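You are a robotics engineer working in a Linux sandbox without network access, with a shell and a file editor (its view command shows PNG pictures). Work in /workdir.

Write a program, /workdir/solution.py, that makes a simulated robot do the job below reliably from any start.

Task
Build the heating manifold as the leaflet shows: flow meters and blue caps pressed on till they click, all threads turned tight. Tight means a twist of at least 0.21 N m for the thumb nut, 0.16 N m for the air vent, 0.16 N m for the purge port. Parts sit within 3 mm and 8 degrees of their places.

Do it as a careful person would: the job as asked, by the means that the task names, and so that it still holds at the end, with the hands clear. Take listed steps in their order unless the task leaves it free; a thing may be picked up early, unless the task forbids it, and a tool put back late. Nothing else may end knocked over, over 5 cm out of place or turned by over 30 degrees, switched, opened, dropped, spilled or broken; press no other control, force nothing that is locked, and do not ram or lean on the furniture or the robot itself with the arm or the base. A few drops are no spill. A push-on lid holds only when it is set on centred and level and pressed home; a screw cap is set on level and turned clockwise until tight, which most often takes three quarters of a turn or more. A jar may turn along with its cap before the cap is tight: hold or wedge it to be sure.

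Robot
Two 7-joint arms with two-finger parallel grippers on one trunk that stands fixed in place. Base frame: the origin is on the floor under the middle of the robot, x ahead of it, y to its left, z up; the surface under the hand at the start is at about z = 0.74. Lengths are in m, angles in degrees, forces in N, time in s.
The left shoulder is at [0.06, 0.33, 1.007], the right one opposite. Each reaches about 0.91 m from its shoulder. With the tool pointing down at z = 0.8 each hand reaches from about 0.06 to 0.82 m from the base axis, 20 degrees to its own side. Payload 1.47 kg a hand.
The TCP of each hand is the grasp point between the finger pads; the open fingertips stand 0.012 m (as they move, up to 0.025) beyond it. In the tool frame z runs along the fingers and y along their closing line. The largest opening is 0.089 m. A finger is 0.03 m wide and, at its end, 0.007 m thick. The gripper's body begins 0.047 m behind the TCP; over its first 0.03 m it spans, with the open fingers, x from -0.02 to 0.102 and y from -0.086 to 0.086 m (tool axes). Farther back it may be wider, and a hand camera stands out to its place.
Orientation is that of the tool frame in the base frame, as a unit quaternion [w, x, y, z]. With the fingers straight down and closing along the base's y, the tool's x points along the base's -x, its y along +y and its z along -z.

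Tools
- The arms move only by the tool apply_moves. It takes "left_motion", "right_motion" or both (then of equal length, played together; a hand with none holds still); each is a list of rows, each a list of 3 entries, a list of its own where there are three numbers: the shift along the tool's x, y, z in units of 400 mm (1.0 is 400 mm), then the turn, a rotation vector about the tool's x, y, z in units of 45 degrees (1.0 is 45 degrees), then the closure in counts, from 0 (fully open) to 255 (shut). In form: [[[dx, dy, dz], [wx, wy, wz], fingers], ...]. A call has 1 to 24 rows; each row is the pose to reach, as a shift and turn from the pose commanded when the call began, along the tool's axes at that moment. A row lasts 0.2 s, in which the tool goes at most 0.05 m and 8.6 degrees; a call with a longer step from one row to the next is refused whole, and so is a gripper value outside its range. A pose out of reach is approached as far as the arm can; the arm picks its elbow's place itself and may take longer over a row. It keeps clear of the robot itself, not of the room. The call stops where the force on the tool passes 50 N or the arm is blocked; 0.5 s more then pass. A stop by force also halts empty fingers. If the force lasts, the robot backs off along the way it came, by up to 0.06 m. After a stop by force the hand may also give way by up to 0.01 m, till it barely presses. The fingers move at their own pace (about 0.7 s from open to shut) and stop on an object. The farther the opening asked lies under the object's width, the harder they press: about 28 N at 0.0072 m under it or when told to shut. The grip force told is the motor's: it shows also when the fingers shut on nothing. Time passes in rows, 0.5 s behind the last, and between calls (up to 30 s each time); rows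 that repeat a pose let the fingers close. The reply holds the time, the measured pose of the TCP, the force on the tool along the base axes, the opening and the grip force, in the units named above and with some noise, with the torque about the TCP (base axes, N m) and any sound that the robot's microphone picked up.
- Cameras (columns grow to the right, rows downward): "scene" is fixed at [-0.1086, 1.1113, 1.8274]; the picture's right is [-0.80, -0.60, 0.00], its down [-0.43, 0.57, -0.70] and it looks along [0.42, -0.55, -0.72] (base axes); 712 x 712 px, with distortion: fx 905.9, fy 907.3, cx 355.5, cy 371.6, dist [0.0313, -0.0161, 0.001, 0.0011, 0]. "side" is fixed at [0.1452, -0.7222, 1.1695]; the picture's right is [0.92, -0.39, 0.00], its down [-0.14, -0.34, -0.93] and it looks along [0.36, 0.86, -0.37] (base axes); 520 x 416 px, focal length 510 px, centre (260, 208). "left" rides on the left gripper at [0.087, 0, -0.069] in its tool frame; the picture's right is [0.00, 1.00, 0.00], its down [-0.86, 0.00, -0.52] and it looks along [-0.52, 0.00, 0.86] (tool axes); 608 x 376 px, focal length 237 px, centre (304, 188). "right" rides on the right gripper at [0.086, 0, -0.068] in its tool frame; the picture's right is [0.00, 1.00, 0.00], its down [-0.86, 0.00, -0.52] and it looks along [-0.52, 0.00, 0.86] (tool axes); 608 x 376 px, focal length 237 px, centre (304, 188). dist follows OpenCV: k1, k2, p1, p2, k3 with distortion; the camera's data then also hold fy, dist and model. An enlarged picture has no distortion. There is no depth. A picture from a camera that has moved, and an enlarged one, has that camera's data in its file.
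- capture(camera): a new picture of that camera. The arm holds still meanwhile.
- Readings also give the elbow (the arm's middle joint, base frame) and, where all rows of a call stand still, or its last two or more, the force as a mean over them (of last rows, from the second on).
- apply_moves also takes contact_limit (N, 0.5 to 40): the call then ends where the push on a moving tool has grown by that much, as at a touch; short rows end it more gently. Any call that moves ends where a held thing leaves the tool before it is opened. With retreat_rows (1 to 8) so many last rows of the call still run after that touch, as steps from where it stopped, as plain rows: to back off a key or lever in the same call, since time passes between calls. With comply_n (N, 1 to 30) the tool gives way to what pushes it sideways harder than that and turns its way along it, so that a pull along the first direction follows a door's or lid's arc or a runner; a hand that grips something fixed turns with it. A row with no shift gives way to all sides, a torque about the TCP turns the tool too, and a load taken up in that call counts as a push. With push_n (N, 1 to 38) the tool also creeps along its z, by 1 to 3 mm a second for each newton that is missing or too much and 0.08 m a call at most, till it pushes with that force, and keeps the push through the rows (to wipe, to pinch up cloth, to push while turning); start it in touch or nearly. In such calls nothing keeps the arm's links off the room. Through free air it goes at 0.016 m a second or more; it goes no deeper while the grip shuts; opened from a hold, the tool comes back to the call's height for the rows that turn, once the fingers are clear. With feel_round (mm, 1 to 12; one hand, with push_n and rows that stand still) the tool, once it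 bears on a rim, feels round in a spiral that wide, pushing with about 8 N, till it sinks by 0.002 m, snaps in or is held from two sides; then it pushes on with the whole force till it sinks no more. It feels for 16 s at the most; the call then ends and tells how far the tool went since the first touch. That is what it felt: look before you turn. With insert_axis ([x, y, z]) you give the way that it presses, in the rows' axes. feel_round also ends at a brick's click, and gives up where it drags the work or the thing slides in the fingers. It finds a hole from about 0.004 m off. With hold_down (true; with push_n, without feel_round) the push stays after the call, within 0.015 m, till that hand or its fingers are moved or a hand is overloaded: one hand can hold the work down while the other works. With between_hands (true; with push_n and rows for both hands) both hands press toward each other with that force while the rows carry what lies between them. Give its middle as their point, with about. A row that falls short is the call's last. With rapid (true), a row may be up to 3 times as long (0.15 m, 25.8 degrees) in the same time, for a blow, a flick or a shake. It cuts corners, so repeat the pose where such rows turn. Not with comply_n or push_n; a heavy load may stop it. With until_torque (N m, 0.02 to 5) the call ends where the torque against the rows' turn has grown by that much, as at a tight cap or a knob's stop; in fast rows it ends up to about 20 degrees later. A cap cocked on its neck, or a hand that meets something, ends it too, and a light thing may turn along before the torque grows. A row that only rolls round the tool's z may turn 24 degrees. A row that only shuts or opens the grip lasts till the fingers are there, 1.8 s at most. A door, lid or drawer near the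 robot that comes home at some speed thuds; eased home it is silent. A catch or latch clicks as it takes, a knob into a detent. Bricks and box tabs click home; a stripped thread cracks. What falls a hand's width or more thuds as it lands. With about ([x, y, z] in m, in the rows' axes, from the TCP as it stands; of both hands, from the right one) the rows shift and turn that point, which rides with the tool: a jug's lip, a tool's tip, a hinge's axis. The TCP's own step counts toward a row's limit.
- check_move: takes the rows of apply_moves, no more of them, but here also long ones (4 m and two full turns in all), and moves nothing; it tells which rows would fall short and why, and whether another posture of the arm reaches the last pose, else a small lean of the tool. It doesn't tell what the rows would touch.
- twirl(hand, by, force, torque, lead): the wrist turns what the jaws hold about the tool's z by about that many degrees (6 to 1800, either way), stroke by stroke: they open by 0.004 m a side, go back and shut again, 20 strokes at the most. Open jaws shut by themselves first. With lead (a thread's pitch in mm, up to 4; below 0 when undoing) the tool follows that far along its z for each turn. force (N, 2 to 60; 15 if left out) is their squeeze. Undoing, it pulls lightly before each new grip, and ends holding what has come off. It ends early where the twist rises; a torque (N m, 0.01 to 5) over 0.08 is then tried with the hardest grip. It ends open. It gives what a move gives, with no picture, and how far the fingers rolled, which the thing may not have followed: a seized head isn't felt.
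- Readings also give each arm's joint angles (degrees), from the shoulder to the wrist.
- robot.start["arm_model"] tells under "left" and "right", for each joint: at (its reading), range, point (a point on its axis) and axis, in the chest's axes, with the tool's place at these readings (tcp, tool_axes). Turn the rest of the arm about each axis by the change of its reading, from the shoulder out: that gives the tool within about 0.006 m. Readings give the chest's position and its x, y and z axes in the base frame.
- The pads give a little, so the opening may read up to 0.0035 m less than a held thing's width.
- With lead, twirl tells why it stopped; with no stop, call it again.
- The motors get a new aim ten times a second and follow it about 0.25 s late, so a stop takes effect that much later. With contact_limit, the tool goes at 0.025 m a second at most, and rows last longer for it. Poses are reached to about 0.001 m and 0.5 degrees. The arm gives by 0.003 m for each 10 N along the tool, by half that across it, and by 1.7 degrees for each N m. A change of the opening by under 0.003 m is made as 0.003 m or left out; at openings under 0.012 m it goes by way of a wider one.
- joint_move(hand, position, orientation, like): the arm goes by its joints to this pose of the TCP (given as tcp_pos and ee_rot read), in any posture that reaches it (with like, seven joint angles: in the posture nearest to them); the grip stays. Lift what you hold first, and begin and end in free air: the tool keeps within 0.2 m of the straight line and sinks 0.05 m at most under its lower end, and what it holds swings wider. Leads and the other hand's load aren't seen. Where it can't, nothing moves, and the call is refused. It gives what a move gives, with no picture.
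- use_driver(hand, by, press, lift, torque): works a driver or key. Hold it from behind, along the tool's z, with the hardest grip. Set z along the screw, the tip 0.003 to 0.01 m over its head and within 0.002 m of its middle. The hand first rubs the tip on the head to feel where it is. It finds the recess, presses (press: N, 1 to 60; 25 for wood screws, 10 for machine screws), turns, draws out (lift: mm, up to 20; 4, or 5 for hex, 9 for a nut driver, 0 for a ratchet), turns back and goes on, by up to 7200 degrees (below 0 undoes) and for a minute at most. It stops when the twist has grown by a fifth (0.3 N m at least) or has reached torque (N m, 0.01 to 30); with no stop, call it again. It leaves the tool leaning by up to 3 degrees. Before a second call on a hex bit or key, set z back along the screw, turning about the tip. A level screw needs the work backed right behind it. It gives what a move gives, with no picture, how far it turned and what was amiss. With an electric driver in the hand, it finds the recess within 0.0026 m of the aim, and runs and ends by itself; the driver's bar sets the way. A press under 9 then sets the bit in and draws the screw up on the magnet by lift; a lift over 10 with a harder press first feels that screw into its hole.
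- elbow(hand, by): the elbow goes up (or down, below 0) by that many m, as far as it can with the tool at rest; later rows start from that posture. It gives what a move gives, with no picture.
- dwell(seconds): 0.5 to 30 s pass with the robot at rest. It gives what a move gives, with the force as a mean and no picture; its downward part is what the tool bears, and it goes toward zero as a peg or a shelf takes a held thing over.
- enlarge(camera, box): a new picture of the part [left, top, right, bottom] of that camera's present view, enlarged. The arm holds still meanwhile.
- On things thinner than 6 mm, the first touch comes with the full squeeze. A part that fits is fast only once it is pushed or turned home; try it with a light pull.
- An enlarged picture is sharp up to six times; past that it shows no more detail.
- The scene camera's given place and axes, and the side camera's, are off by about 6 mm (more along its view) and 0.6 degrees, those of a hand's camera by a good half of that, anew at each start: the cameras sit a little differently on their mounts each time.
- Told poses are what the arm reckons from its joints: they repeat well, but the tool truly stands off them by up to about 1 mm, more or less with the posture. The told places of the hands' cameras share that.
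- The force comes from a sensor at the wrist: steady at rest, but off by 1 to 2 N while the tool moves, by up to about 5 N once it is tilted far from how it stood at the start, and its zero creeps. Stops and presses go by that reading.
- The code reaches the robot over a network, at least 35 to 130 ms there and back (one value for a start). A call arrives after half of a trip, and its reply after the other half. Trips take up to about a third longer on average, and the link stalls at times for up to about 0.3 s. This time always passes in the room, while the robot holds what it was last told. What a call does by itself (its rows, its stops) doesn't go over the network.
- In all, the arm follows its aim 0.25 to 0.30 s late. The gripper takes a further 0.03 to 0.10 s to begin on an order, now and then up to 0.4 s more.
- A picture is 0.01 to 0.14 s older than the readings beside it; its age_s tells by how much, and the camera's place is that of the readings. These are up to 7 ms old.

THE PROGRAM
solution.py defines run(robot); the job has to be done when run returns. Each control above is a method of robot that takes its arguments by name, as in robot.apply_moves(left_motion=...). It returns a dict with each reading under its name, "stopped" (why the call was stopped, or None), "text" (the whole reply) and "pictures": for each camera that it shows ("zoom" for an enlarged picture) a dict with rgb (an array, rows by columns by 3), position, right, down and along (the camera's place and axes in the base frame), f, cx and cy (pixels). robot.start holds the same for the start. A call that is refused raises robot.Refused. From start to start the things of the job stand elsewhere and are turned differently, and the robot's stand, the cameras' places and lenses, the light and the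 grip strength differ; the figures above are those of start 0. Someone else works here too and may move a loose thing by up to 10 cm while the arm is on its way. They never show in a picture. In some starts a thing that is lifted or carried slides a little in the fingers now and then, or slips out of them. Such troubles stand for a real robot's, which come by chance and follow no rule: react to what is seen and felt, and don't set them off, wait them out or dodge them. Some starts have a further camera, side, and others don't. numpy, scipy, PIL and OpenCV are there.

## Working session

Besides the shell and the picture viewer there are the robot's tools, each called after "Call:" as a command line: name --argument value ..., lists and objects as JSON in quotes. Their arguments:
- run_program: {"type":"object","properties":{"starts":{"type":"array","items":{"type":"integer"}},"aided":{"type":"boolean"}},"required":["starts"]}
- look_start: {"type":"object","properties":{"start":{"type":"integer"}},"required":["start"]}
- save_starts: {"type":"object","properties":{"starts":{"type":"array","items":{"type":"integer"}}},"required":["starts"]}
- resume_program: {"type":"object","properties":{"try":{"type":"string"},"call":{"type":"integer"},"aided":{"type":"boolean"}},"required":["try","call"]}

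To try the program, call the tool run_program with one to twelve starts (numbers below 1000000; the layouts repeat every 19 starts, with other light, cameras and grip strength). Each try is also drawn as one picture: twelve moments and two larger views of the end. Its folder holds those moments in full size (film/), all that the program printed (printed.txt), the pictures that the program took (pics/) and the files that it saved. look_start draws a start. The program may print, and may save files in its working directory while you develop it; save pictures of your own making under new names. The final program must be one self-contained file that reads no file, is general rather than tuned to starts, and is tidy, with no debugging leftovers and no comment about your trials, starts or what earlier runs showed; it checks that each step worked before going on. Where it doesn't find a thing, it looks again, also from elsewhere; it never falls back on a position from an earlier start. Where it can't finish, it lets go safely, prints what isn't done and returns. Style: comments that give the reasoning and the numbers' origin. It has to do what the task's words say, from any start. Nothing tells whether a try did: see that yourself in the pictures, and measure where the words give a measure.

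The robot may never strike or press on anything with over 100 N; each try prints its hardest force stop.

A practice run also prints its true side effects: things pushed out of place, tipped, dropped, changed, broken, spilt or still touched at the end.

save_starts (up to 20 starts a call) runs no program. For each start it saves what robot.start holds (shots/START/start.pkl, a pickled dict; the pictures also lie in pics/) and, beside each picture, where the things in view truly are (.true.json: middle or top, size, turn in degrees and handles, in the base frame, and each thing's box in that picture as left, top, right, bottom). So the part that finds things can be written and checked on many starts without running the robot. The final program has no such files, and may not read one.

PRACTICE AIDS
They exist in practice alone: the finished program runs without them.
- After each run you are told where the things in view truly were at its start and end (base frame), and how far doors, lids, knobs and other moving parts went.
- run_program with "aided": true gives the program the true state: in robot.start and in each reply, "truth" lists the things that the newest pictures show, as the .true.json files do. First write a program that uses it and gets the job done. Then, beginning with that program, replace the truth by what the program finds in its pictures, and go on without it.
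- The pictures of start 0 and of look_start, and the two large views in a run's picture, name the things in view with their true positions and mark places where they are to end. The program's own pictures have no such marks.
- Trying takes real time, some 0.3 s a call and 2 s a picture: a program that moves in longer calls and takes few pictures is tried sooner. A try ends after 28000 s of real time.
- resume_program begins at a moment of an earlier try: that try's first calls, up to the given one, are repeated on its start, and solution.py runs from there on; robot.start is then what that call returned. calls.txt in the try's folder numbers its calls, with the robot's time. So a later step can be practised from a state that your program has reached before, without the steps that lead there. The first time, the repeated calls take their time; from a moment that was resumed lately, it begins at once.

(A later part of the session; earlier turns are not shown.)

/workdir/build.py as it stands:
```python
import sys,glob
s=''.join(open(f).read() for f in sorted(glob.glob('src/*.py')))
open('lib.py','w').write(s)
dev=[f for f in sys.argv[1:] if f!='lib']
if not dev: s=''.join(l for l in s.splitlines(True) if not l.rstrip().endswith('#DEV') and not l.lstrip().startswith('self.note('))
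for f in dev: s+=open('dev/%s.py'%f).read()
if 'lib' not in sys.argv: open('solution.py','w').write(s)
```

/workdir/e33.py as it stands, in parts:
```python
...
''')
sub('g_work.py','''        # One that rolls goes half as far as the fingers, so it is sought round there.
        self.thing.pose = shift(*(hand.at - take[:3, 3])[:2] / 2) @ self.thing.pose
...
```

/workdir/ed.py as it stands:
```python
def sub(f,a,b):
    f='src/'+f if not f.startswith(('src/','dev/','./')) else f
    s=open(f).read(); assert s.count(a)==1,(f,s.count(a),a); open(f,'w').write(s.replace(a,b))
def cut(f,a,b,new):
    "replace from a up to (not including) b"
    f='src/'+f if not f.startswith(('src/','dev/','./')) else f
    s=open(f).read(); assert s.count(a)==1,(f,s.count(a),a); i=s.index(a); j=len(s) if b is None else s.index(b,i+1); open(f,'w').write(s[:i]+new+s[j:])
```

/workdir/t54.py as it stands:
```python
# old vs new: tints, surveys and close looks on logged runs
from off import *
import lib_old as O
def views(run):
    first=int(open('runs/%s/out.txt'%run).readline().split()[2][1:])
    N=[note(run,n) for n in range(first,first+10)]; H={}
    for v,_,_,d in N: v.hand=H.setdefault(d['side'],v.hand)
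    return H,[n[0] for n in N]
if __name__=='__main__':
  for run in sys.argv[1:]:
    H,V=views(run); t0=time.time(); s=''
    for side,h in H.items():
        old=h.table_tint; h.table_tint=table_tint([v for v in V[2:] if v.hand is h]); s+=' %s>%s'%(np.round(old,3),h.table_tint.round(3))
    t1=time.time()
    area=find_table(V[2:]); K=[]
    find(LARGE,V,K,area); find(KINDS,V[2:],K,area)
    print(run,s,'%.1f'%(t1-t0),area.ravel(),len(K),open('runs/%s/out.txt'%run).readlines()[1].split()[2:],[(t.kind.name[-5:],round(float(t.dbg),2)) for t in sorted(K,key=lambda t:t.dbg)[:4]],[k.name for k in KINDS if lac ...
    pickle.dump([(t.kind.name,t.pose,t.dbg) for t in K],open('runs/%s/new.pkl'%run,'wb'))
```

```bash
cd /workdir && python3 build.py && python3 lint.py | tail -8; awk 'length>120' solution.py | head; wc -l solution.py; diff final_v1.py solution.py | head -330
```

```text
+                return (thing, move)
@@ -1769,0 +1870 @@
+    """Does the job, draws both hands clear and tells how it went."""
unused local suspects row
unused local suspects row
unused name row
unused name row
['__init__', '__init__', '__init__', '__init__', '__init__', '__init__']
2151 solution.py
416a417,423
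>     @cached_property
>     def backdrop(self):
>         """The same for what a thing is seen against: in the shade between the bars, the grey sheet looks black."""
>         likeness, sheet = self.likeness.copy(), MATERIALS.index('sheet')
>         likeness[sheet] = np.maximum(likeness[sheet], likeness[MATERIALS.index('black')])
>         return likeness
> 
584c591
<     explained = (masks * view.likeness).max(0)
---
>     explained = (masks * view.backdrop).max(0)
662c669,670
<         if slants[slant] < 2 and ground.over(guess.surface(5, -UP)[0], 4) < 5:
---
>         if (slants[slant] < 2 and ground.over(guess.surface(5, -UP)[0], 4) < 5
>                 and not any(overlap(guess, other) for other in neighbours(guess, others, 0))):
701c709
<             hits[index] += view.likeness[expected[part], rows, columns].sum()
---
>             hits[index] += (view.backdrop if index else view.likeness)[expected[part], rows, columns].sum()
788a797,806
>     def possible(guess):
>         """Only a thing in its hole may reach into another."""
>         return guess.host or not any(
>             within([guess.middle], other) if other.kind.long else overlap(guess, other) for other in others)
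> 
>     def judge(guesses):
>         judged = [(sureness(guess, views, others, 6), guess) for guess in guesses
>                   if agreement(guess, views, others)[0] > 0.15]
>         return [(score, guess) for score, guess in judged if possible(guess)]
> 
796,799c814,819
<     judged = [(sureness(guess, views, others, 6), guess) for guess in guesses + [copy(hunch) for hunch in hunches]
<               if agreement(guess, views, others)[0] > 0.15]
<     judged = [(score, guess) for score, guess in judged
<               if guess.host or not any(overlap(guess, other) for other in others if not other.kind.long)]
---
>     judged = judge(guesses + [copy(hunch) for hunch in hunches])
>     score, best = max(judged, key=lambda pair: pair[0], default=(0, hunches[0]))
>     if score < 0.55 and not kind.long:      # the place is often right where the pose is not
>         guesses = [perch(Thing(kind, shift(*best.middle[:2]) @ turn(z=yaw) @ rest), others)
>                    for rest in kind.rests for yaw in range(0, 360, 20 if abs(rest[2, 2]) < 0.99 else 360)]
>         judged += judge(sorted(guesses, key=lambda guess: -agreement(guess, views, others)[0])[:8])
809a830,835
> def within(points, thing):
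>     """Whether any of the points is inside a thing, or less than 2 mm from it."""
>     points = carry(inv(thing.pose), points)
>     return any((points @ solid.planes[:, :3].T + solid.planes[:, 3]).max(1).min() < 2 for solid in thing.kind.solids)
> 
> 
812,816c838,839
<     for thing, holder in ((one, other), (other, one)):
<         middles = carry(inv(holder.pose) @ thing.pose, [solid.middle for solid in thing.kind.solids])
<         if any((middles @ solid.planes[:, :3].T + solid.planes[:, 3]).max(1).min() < 2 for solid in holder.kind.solids):
<             return True
<     return False
---
>     return any(within(carry(thing.pose, [solid.middle for solid in thing.kind.solids]), holder)
>                for thing, holder in ((one, other), (other, one)))
1050a1074,1077
>     def buried(self, points):
>         """The share of the points that are under the top of something."""
>         return np.mean(points[:, 2] < self.heights[0][self.cells(points)])
> 
1140,1145c1167,1174
<     for yaw, offset, roll in product(range(0, 360, 15), (0, -5, 5, -10, 10), (0, -10, 10, -20, 20)):
<         level = tool_pose(thing.middle, yaw) @ shift(offset)
<         local = carry(inv(level), points)
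<         ys = local[abs(local[:, 0]) < 16, 1]
<         width, rise = np.ptp(ys), np.ptp(ys) * abs(np.sin(np.radians(roll))) / 2
<         for height, cost in ((foot + 1.5 + 1.5 * rise, 0), (highest - rise, 1)):
---
>     for low, cost in ((foot + 1.5, 0), (highest - 9, 0.7), (highest, 1.5)):
>         met = points[points[:, 2] > low - 8]        # what is well under the fingertips is not in their way
>         for yaw, offset, roll in product(range(0, 360, 15), (0, -5, 5, -10, 10), (0, -10, 10, -20, 20)):
>             level = tool_pose((met.min(0) + met.max(0)) / 2, yaw) @ shift(offset)
>             local = carry(inv(level), met)
>             ys = local[abs(local[:, 0]) < 16, 1]
>             width, rise = np.ptp(ys), np.ptp(ys) * abs(np.sin(np.radians(roll))) / 2
>             height = low - rise if cost else low + 1.5 * rise
1147c1176
<                 tips = shift(z=height - thing.middle[2]) @ level @ shift(y=ys.min() + width / 2) @ turn(x=roll)
---
>                 tips = shift(z=height - level[2, 3]) @ level @ shift(y=ys.min() + width / 2) @ turn(x=roll)
1351,1352c1380
<             bumps = np.mean(carry(motion, underside)[:, 2]
<                             < self.ground.heights[0][self.ground.cells(carry(motion, underside))])
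---
>             bumps = self.ground.buried(carry(motion, underside))
1361,1363c1389,1391
<     def snatch(self, stops):
<         """Rough moves with each hand's best hold.  The thing is let go with the fingers straight down."""
<         moves, holds = [], [] if self.kind.long else list(snatches(self.thing))
---
>     def rough_takes(self, at):
>         """Each hand's best rough hold of the thing at a pose, with the width."""
>         holds = [] if self.kind.long else list(snatches(Thing(self.kind, at)))
1365c1393
<             takes = [(take, width) for width, cost, tool in holds
---
>             takes = [(hand, take, width) for width, cost, tool in holds
1367,1373c1395,1405
<             for take, width in sorted(takes, key=lambda pair: pair[0].cost)[:1]:
<                 tool = tool_pose((0, 0, 0), 0)
<                 held = Thing(self.kind, tool @ inv(take.tool) @ self.thing.pose)
<                 tool = shift(*-held.middle[:2], max(-held.corners[:, 2].min(), fingertip(width) + 1.1)) @ tool
<                 moves += [Move(take.cost + give.cost, hand, take, give, width, None, stop, rough=True) for stop in stops
<                           if (give := self.reach(hand, shift(*carry(stop, self.kind.middle)[:2]) @ SPINS @ tool,
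<                                                  width))]
---
>             yield from sorted(takes, key=lambda option: option[1].cost)[:1]
> 
>     def snatch(self, stops):
>         """Moves with a rough hold.  The thing is let go with the fingers straight down."""
>         moves = []
>         for hand, take, width in self.rough_takes(self.thing.pose):
>             tool = tool_pose((0, 0, 0), 0)
>             held = Thing(self.kind, tool @ inv(take.tool) @ self.thing.pose)
>             tool = shift(*-held.middle[:2], max(-held.corners[:, 2].min(), fingertip(width) + 1.1)) @ tool
>             moves += [Move(take.cost + give.cost, hand, take, give, width, None, stop, rough=True) for stop in stops
>                       if (give := self.reach(hand, shift(*carry(stop, self.kind.middle)[:2]) @ SPINS @ tool, width))]
1375a1408,1431
>     def rake(self):
>         """A move that draws a part out of a corner that is too tight for open fingers, or None.
> 
>         The shut fingertips bear on its top.  It goes in a straight line, to where it can be gripped best.
>         """
>         if self.kind.long:
>             return None
>         at, points, moves = self.thing.pose, self.thing.surface(2)[0], []
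>         top = points[points[:, 2] > points[:, 2].max() - 2].mean(0)
>         underside = self.thing.surface(4, -UP)[0] + 4 * UP
>         ways = [carry(spin, (1, 0, 0)) for spin in SPINS]
>         bumps = [np.mean([self.ground.buried(underside + way * far) for far in (15, 30, 45)]) for way in ways]
>         for index, far in product(np.argsort(bumps)[:2], (30, 50, 80)):
>             way = ways[index]
>             ease = min((take.cost for _, take, _ in self.rough_takes(shift(*way * far) @ at)), default=30)
>             for hand, spin, ahead in product(self.hands, SPINS, (0, 6, 12)):
>                 tool = shift(*top + way * ahead) @ spin @ tool_pose((0, 0, 0), 0) @ shift(z=-fingertip(0))
>                 reaches = [self.reach(hand, shift(*way * far * part) @ tool, 0, tight=True) for part in (0, 0.5, 1)]
>                 if all(reaches):
>                     moves.append(Move(ease + 100 * bumps[index] + far / 20 + ahead / 2
>                                       + max(reach.cost for reach in reaches) / 2,
>                                       hand, reaches[0], reaches[2], 0, None, shift(*way * far) @ at, True))
>         return min(moves, key=lambda move: move.cost, default=None)
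> 
1720a1777,1790
>     def rake(self):
>         """Draws the thing along under the shut fingertips; 3 mm beyond the touch, the arm presses with 5 N."""
>         hand, take = self.hand, self.move.take.tool
>         self.bench.travel(hand, backed_off(take, 80), 2)
>         hand.grip(2)
>         hand.move(backed_off(take, 10), contact_limit=8)
>         hand.move(shift(z=-4) @ take, contact_limit=3)
>         hand.nudge(-3 * UP)
>         hand.move(shift(*(self.move.give.tool - take)[:3, 3]) @ hand.pose, contact_limit=12)
>         self.thing.pose = shift(*(hand.at - take[:3, 3])[:2]) @ self.thing.pose
>         hand.move(backed_off(hand.pose, 60))
>         if not self.bench.examine(self.thing, spread=55):
>             raise self.missing('has not stayed where it was drawn')
> 
1820a1891,1912
>     def holds(self):
>         """Whether the part stays down under a pull of 3 N; the hand then comes back to where it was."""
>         low, steps = self.height, 0
>         while steps < 8 and self.height < low + 1.2 and (self.hand.force() - self.free_force)[2] > -3:
>             self.hand.nudge(1.5 * UP)
>             steps += 1
>         held = self.height < low + 1.2
>         self.hand.nudge(-1.5 * UP)
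>         return held
> 
>     def start_thread(self):
>         """Turns the part back and then forward under a light push, till its thread has caught.
> 
>         Till then it only stands 4 mm deep in its port, and may topple when the fingers open for a new stroke.
>         """
>         for _ in range(3):
>             self.bear_down(lambda: False, 4, 1.5, patience=0)
>             self.hand.nudge(-1.5 * UP, 8 * np.r_[1:7, 6:0:-1], self.thing.middle)
>             if self.holds():
>                 return True
>         return False
> 
1825a1918,1919
>         if self.kind in STEMS and self.height > 3 and not self.start_thread():
>             return False
1887a1982,1984
>             if not self.move.width:
>                 self.rake()
>                 return False
2002c2099,2100
<         for thing in loose:     # or it may not lie as it is thought to
---
>         for thing in loose:     # or it may not lie as it is thought to; if it does, it is in a corner
>             was = thing.middle
2004a2103,2104
>             elif norm(thing.middle - was) < 5 and (move := self.planner(thing).rake()):
>                 return thing, move
```

```bash
cd /workdir && cat src/d_hand.py
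```

```text
# --------------------------------------------------------------------- hands

FULL_OPENING = 88.9
SHOULDERS = {'left': (60, 330, 267), 'right': (60, -330, 267)}
PARKS = {'left': (280, 620, 300), 'right': (280, -420, 300)}        # where a hand waits while the other works


def skin(xs, ys, zs, spacing):
    """Points on a box's faces."""
    axes = [np.linspace(low, high, int(np.ceil((high - low) / spacing)) + 1) for low, high in (xs, ys, zs)]
    points = np.stack(np.meshgrid(*axes), -1).reshape(-1, 3)
    return points[((points == points.min(0)) | (points == points.max(0))).any(1)]


FINGER_SKIN = np.vstack([solid.corners for solid in FINGER.solids[:3]] + [
    skin((-11, 11), (0, 7), (-4, 0), 4), skin((-15.4, 15.4), (0, 7), (-40, -4), 4),
    skin((-7.4, 7.4), (7, 14), (-37, -12), 4), skin((-18, 18), (0, 24), (-52, -37), 6),
    skin((-18, 18), (0, 38), (-60, -52), 8), skin((-18, 18), (0, 48), (-85, -60), 10)])
# The gripper's body (its first 30 mm from the task text), a box on its back, the camera with its
# bracket, and the wrist: 3 to 6 mm oversize.
PALM_SKIN = np.vstack([skin((-22, 22), (-58, 58), (-75, -44), 8), skin((-33, 33), (-58, 58), (-100, -75), 10),
                       skin((-44, 44), (-58, 58), (-160, -100), 15), skin((-63, -33), (-30, 30), (-124, -74), 10),
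                       skin((80, 116), (-22, 22), (-104, -57), 9), skin((44, 100), (-12, 12), (-150, -85), 12),
                       skin((-55, 55), (-55, 55), (-320, -160), 28)])


@cache
def hand_skin(opening):
    """Points on the hand's surface, in the tool frame."""
    return np.vstack([carry(finger.pose, FINGER_SKIN) for finger in fingers(np.eye(4), opening)] + [PALM_SKIN])


class Hand:
    """One arm with its gripper and camera."""

    def __init__(self, robot, side):
        self.robot, self.side, self.reply = robot, side, robot.start
        self.sign, self.other = (1, 'right') if side == 'left' else (-1, 'left')
        self.shoulder, self.park = np.array(SHOULDERS[side]), tool_pose(PARKS[side], 180)
        self.asked = self.opening           # the opening that the rows ask for
        self.load, self.in_hand = None, None        # the thing held, and its pose in the tool frame
        self.spoilt = []                    # poses at which something went wrong
        self.heard = ''
        self.table_tint = None
        told = robot.start['pictures'][side]
        self.size, self.focal = np.array(np.shape(told['rgb'])[1::-1]), told['f']
        axes = Rotation.from_matrix(np.transpose([told['right'], told['down'], told['along']]))
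        self.mount = inv(self.pose) @ pose(np.array(told['position']) * 1000 - TABLE, axes.as_matrix())

    def read(self, name):
        return np.array(self.reply[f'{self.side}_{name}'])

    @property
    def pose(self):
        w, x, y, z = self.read('ee_rot')
        return pose(self.read('tcp_pos') * 1000 - TABLE, Rotation.from_quat([x, y, z, w]).as_matrix())

    @property
    def at(self):
        return self.pose[:3, 3]

    @property
    def parked(self):
        return norm(self.at - self.park[:3, 3]) < 30

    @property
    def opening(self):
        return float(self.read('opening')) * 1000

    def call(self, control, **arguments):
        """Works a control; returns why it stopped early, if it did."""
        try:
            self.reply = getattr(self.robot, control)(**arguments)
        except self.robot.Refused as refusal:
            raise Trouble(f'the {self.side} arm refused a move: {refusal}') from None
        self.heard += str(self.reply.get('heard') or '')
        if self.load:
            self.load.pose = self.pose @ self.in_hand
            if self.opening < 3 and not self.asked:
                name, self.load = self.load.kind.name, None
                raise Trouble(f'the {name} slipped out of the {self.side} hand')
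        return self.reply.get('stopped')

    def zoom(self, centre, times):
        """A new picture of the part round a pixel, enlarged."""
        half = self.size / 2 / times
        centre = np.clip(centre, half, self.size - half)
        reply = self.robot.enlarge(camera=self.side, box=[int(edge) for edge in (*centre - half, *centre + half)])
        return View(reply['pictures']['zoom'], self)

    def close_up(self, points, most=3):
        """A new picture that just takes in these points."""
        local = carry(inv(self.pose @ self.mount), points)
        pixels = np.clip(local[:, :2] / np.maximum(local[:, 2:], 1) * self.focal + self.size / 2, 0, self.size)
        times = np.clip((self.size / (np.ptp(pixels, axis=0) + 40)).min(), 1.05, most)
        return self.zoom((pixels.min(0) + pixels.max(0)) / 2, times)

    def posture(self, tools):
        """How the arm stands at these poses with its elbow up: the shoulder's distance from the
        wrist (649 at most) and the angles of the last three joints.

        From the arm's model: upper arm 298, forearm 351 at 12.7 degrees to its own roll axis,
        then 76 across to the last axis and 247 along it to the TCP.
        """
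        def unit(vectors):
            return vectors / (norm(vectors, axis=-1, keepdims=True) + 1e-9)

        along = tools[..., :3, 2]
        flange = tools[..., :3, 3] - 247 * along - self.shoulder
        across = unit(flange * (1, 1, 0))
        for _ in range(4):
            wrist = flange - 76 * across
            stretch, outward = norm(wrist, axis=-1, keepdims=True), unit(wrist * (1, 1, 0))
            slope = (np.arcsin(wrist[..., 2:] / stretch) - np.radians(12.7)
                     - np.arccos(np.clip((351 ** 2 + stretch ** 2 - 298 ** 2) / (702 * stretch), -1, 1)))
            forearm = outward * np.cos(slope) + UP * np.sin(slope)
            across = unit(forearm - along * np.vecdot(forearm, along)[..., None])
        roll = np.arccos(np.clip(np.vecdot(unit(np.cross(forearm, along)), np.cross(UP, outward)), -1, 1))
        bend = np.arccos(np.clip(np.vecdot(forearm, along), -1, 1))
        wind = np.arctan2(np.vecdot(across, tools[..., :3, 1]), np.vecdot(across, tools[..., :3, 0]))
        return stretch[..., 0], *np.degrees([roll, bend, wind])

    def strain(self, tools):
        """How awkward these poses are: about 1 is noticeable, infinite is out of reach."""
        stretch, roll, bend, wind = self.posture(tools)
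        lean = np.degrees(np.arccos(np.clip(-tools[..., 2, 2], -1, 1)))
        # The TCP and the wrist must keep away from the other arm, which stands between its shoulder and its park.
        ends = np.array([tools[..., :2, 3], tools[..., :2, 3] - 247 * tools[..., :2, 2]])
        from_shoulder = norm(ends - SHOULDERS[self.other][:2], axis=-1).min(0)
        from_park = (self.sign * (ends[..., 1] - PARKS[self.other][1])).min(0)
        cost = sum(np.maximum(excess, 0) ** 2 for excess in (
            (stretch - 590) / 30, (190 - stretch) / 40, (roll - 60) / 30, (22 - bend) / 8, abs(wind) / 110, lean / 50,
            (330 - from_shoulder) / 40))
        for spoilt in self.spoilt:      # within 30 mm and 26 degrees
            gap = inv(spoilt) @ tools
            cost = cost + 4 * ((norm(gap[..., :3, 3], axis=-1) < 30) & (np.linalg.trace(gap[..., :3, :3]) > 2.8))
        possible = (stretch < 644) & (abs(wind) < 155) & (lean < 62) & (from_shoulder > 220) & (from_park > 250)
        return np.where(possible, cost, np.inf)

    def path(self, start, goal, bow=0):
        """Poses from start to goal in steps that a row may take (32 of 50 mm, 8.2 of 8.6 degrees).

        The hand turns the way round on which its last joint does not run out.
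        In its middle the way is bent away from the shoulder by bow.
        """
        (lean0, yaw0), (lean1, yaw1) = lean_and_yaw(start), lean_and_yaw(goal)
        way, by = goal[:3, 3] - start[:3, 3], wrap(yaw1 - yaw0)
        about = wrap(heading(goal[:3, 3] - self.shoulder) - heading(start[:3, 3] - self.shoulder))
        if abs(by) > 10 or abs(about) > 10:
            wound = self.posture(start)[3]
            joint = self.sign * self.read('joint angles')[6]
            by += 360 * round((self.posture(goal)[3] - joint - wrap(wound - joint) + about - by) / 360)
        outward = (start[:3, 3] + way / 2 - self.shoulder) * (1, 1, 0)
        count = int(max((norm(way) + np.pi * abs(bow)) / 32, (abs(by) + norm(lean1 - lean0)) / 8.2)) + 1
        return [shift(*(start[:3, 3] + way * part + outward / norm(outward) * bow * np.sin(np.pi * part)))
                @ turn(*(lean0 + (lean1 - lean0) * part)) @ tool_pose((0, 0, 0), yaw0 + by * part)
                for part in np.arange(1, count + 1) / count]

    def rows(self, start, poses):
        closure = 255 * (1 - self.asked / FULL_OPENING)
        steps = [inv(start) @ goal for goal in poses]
        return {f'{self.side}_motion': [[(step[:3, 3] / 400).tolist(), (rotation_vector(step) / 45).tolist(),
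                                         float(np.clip(closure, 0, 255))] for step in steps]}

    def follow(self, poses, **options):
        """Runs through the poses and settles; returns why it stopped early, if it did.

        Rows count from the commanded pose, but are worked out from the measured one,
        so that each call also takes out the error that the last one left.
        """
        start, poses = self.pose, list(poses) + [poses[-1]]
        while poses:
            now, poses = poses[:20], poses[20:]
            stopped = self.call('apply_moves', **self.rows(start, now), **options)
            if stopped:
                return stopped
            start = now[-1]
        return None

    def move(self, goal, **options):
        return self.follow(self.path(self.pose, goal), **options)

    def grip(self, opening):
        self.asked = float(np.clip(opening, 0, FULL_OPENING))
        self.follow([self.pose])

    def force(self):
        """The force on the tool at rest."""
        if f'{self.side}_mean force' not in self.reply:
            self.call('dwell', seconds=0.5)
        return self.read('mean force')

    def nudge(self, step, rolls=(), about=(0, 0, 0)):
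        """Moves the commanded pose by a small step, rolls to and fro about an upright axis, and rests."""
        poses = [shift(*step + about) @ turn(z=roll) @ shift(*-np.array(about)) @ self.pose
                 for roll in (*rolls, 0, 0, 0)]
        return self.call('apply_moves', **self.rows(self.pose, poses))

    def raise_elbow(self):
        """Brings the elbow back over the line from shoulder to hand; it drifts off as the arm works."""
        outward = np.cross(UP, self.at - self.shoulder)
        if abs((self.read('elbow') * 1000 - TABLE - self.shoulder) @ outward) > 110 * norm(outward):
            self.call('elbow', hand=self.side, by=0.2)
```

```bash
cd /workdir && cp solution.py final_v2.py && md5sum final_v2.py && (timeout 400 python3 t54.py 043_start104 043_start105 043_start106 043_start107 056_start116 > o1.txt 2>&1 & timeout 400 python3 t54.py 043_start108 043_start109 043_start110 043_start111 056_start117 > o2.txt 2>&1; wait; cat o1.txt o2.txt | cut -c1-330)
```

```text
686a1cdedd56dc007b83c7f7e05aa8d2  final_v2.py
043_start104  [ 0.09 -0.25  5.28]>[ 0.09 -0.25  5.26] [ 0.13 -0.27  5.22]>[ 0.13 -0.27  5.2 ] 0.5 [ 180. -340.  905.  830.] 24 ['24', '0.37'] [('n bar', 0.37), ('e cap', 0.47), ('y bar', 0.47), ('nsert', 0.5)] []
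043_start105  [ 0.16 -0.25  5.24]>[ 0.16 -0.25  5.24] [ 0.13 -0.26  5.27]>[ 0.13 -0.26  5.27] 0.5 [ 180. -440.  905.  730.] 24 ['24', '0.44'] [('strap', 0.43), (' port', 0.5), ('aflet', 0.51), ('n bar', 0.52)] []
043_start106  [ 0.15 -0.25  5.19]>[ 0.15 -0.24  5.19] [ 0.13 -0.25  5.2 ]>[ 0.13 -0.25  5.19] 0.4 [ 180. -340.  905.  830.] 24 ['24', '0.43'] [('aflet', 0.43), ('n bar', 0.51), (' port', 0.52), ('y bar', 0.52)] []
043_start107  [ 0.15 -0.28  5.22]>[ 0.15 -0.29  5.2 ] [ 0.14 -0.27  5.19]>[ 0.14 -0.27  5.18] 0.4 [ 180. -340.  915.  830.] 24 ['24', '0.42'] [('n bar', 0.42), ('y bar', 0.46), ('aflet', 0.52), (' port', 0.52)] []
056_start116  [ 0.14 -0.22  5.22]>[ 0.14 -0.22  5.22] [ 0.08 -0.19  5.22]>[ 0.08 -0.19  5.22] 0.4 [ 180. -490.  905.  680.] 24 ['24', '0.46'] [('aflet', 0.46), ('strap', 0.46), ('y bar', 0.46), ('plate', 0.48)] []
043_start108  [ 0.12 -0.23  5.31]>[ 0.12 -0.23  5.31] [ 0.11 -0.24  5.18]>[ 0.11 -0.24  5.17] 0.5 [ 180. -290.  900.  880.] 24 ['24', '0.44'] [('y bar', 0.44), ('n bar', 0.48), ('aflet', 0.52), (' port', 0.54)] []
043_start109  [ 0.04 -0.19  5.18]>[ 0.04 -0.19  5.17] [ 0.06 -0.2   5.18]>[ 0.06 -0.2   5.18] 0.5 [ 180. -290.  905.  880.] 24 ['24', '0.43'] [('n bar', 0.43), (' port', 0.48), ('y bar', 0.49), ('aflet', 0.5)] []
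043_start110  [ 0.17 -0.26  5.34]>[ 0.17 -0.26  5.34] [ 0.13 -0.24  5.27]>[ 0.13 -0.24  5.27] 0.4 [ 180. -290.  910.  880.] 24 ['24', '0.43'] [('y bar', 0.43), ('n bar', 0.44), (' port', 0.46), ('aflet', 0.46)] []
043_start111  [ 0.16 -0.27  5.3 ]>[ 0.16 -0.28  5.29] [ 0.17 -0.3   5.2 ]>[ 0.17 -0.3   5.19] 0.4 [ 180. -390.  900.  780.] 24 ['24', '0.47'] [('y bar', 0.47), ('n bar', 0.48), ('aflet', 0.49), (' port', 0.54)] []
056_start117  [ 0.1  -0.28  5.33]>[ 0.1  -0.28  5.33] [ 0.13 -0.32  5.4 ]>[ 0.13 -0.32  5.4 ] 0.4 [ 180. -440.  910.  730.] 24 ['24', '0.49'] [('aflet', 0.49), ('y bar', 0.5), ('n bar', 0.5), (' port', 0.56)] []
```

```bash
cd /workdir && cat > e37.py <<'EOF'
from ed import *
sub('g_work.py','''"""Whether the part stays down under a pull of 3 N; the hand then comes back to where it was."""''','''"""Whether the part stays down under a pull of 3 N, which is then eased off."""''')
EOF
python3 e37.py && python3 build.py && cp solution.py final_v2.py && md5sum final_v2.py && python3 -c "import solution" && grep -n "DEV\|DBG\|note(" solution.py
```

```text
d89faaed8ec2c7be1c13fc5c27217af9  final_v2.py
```

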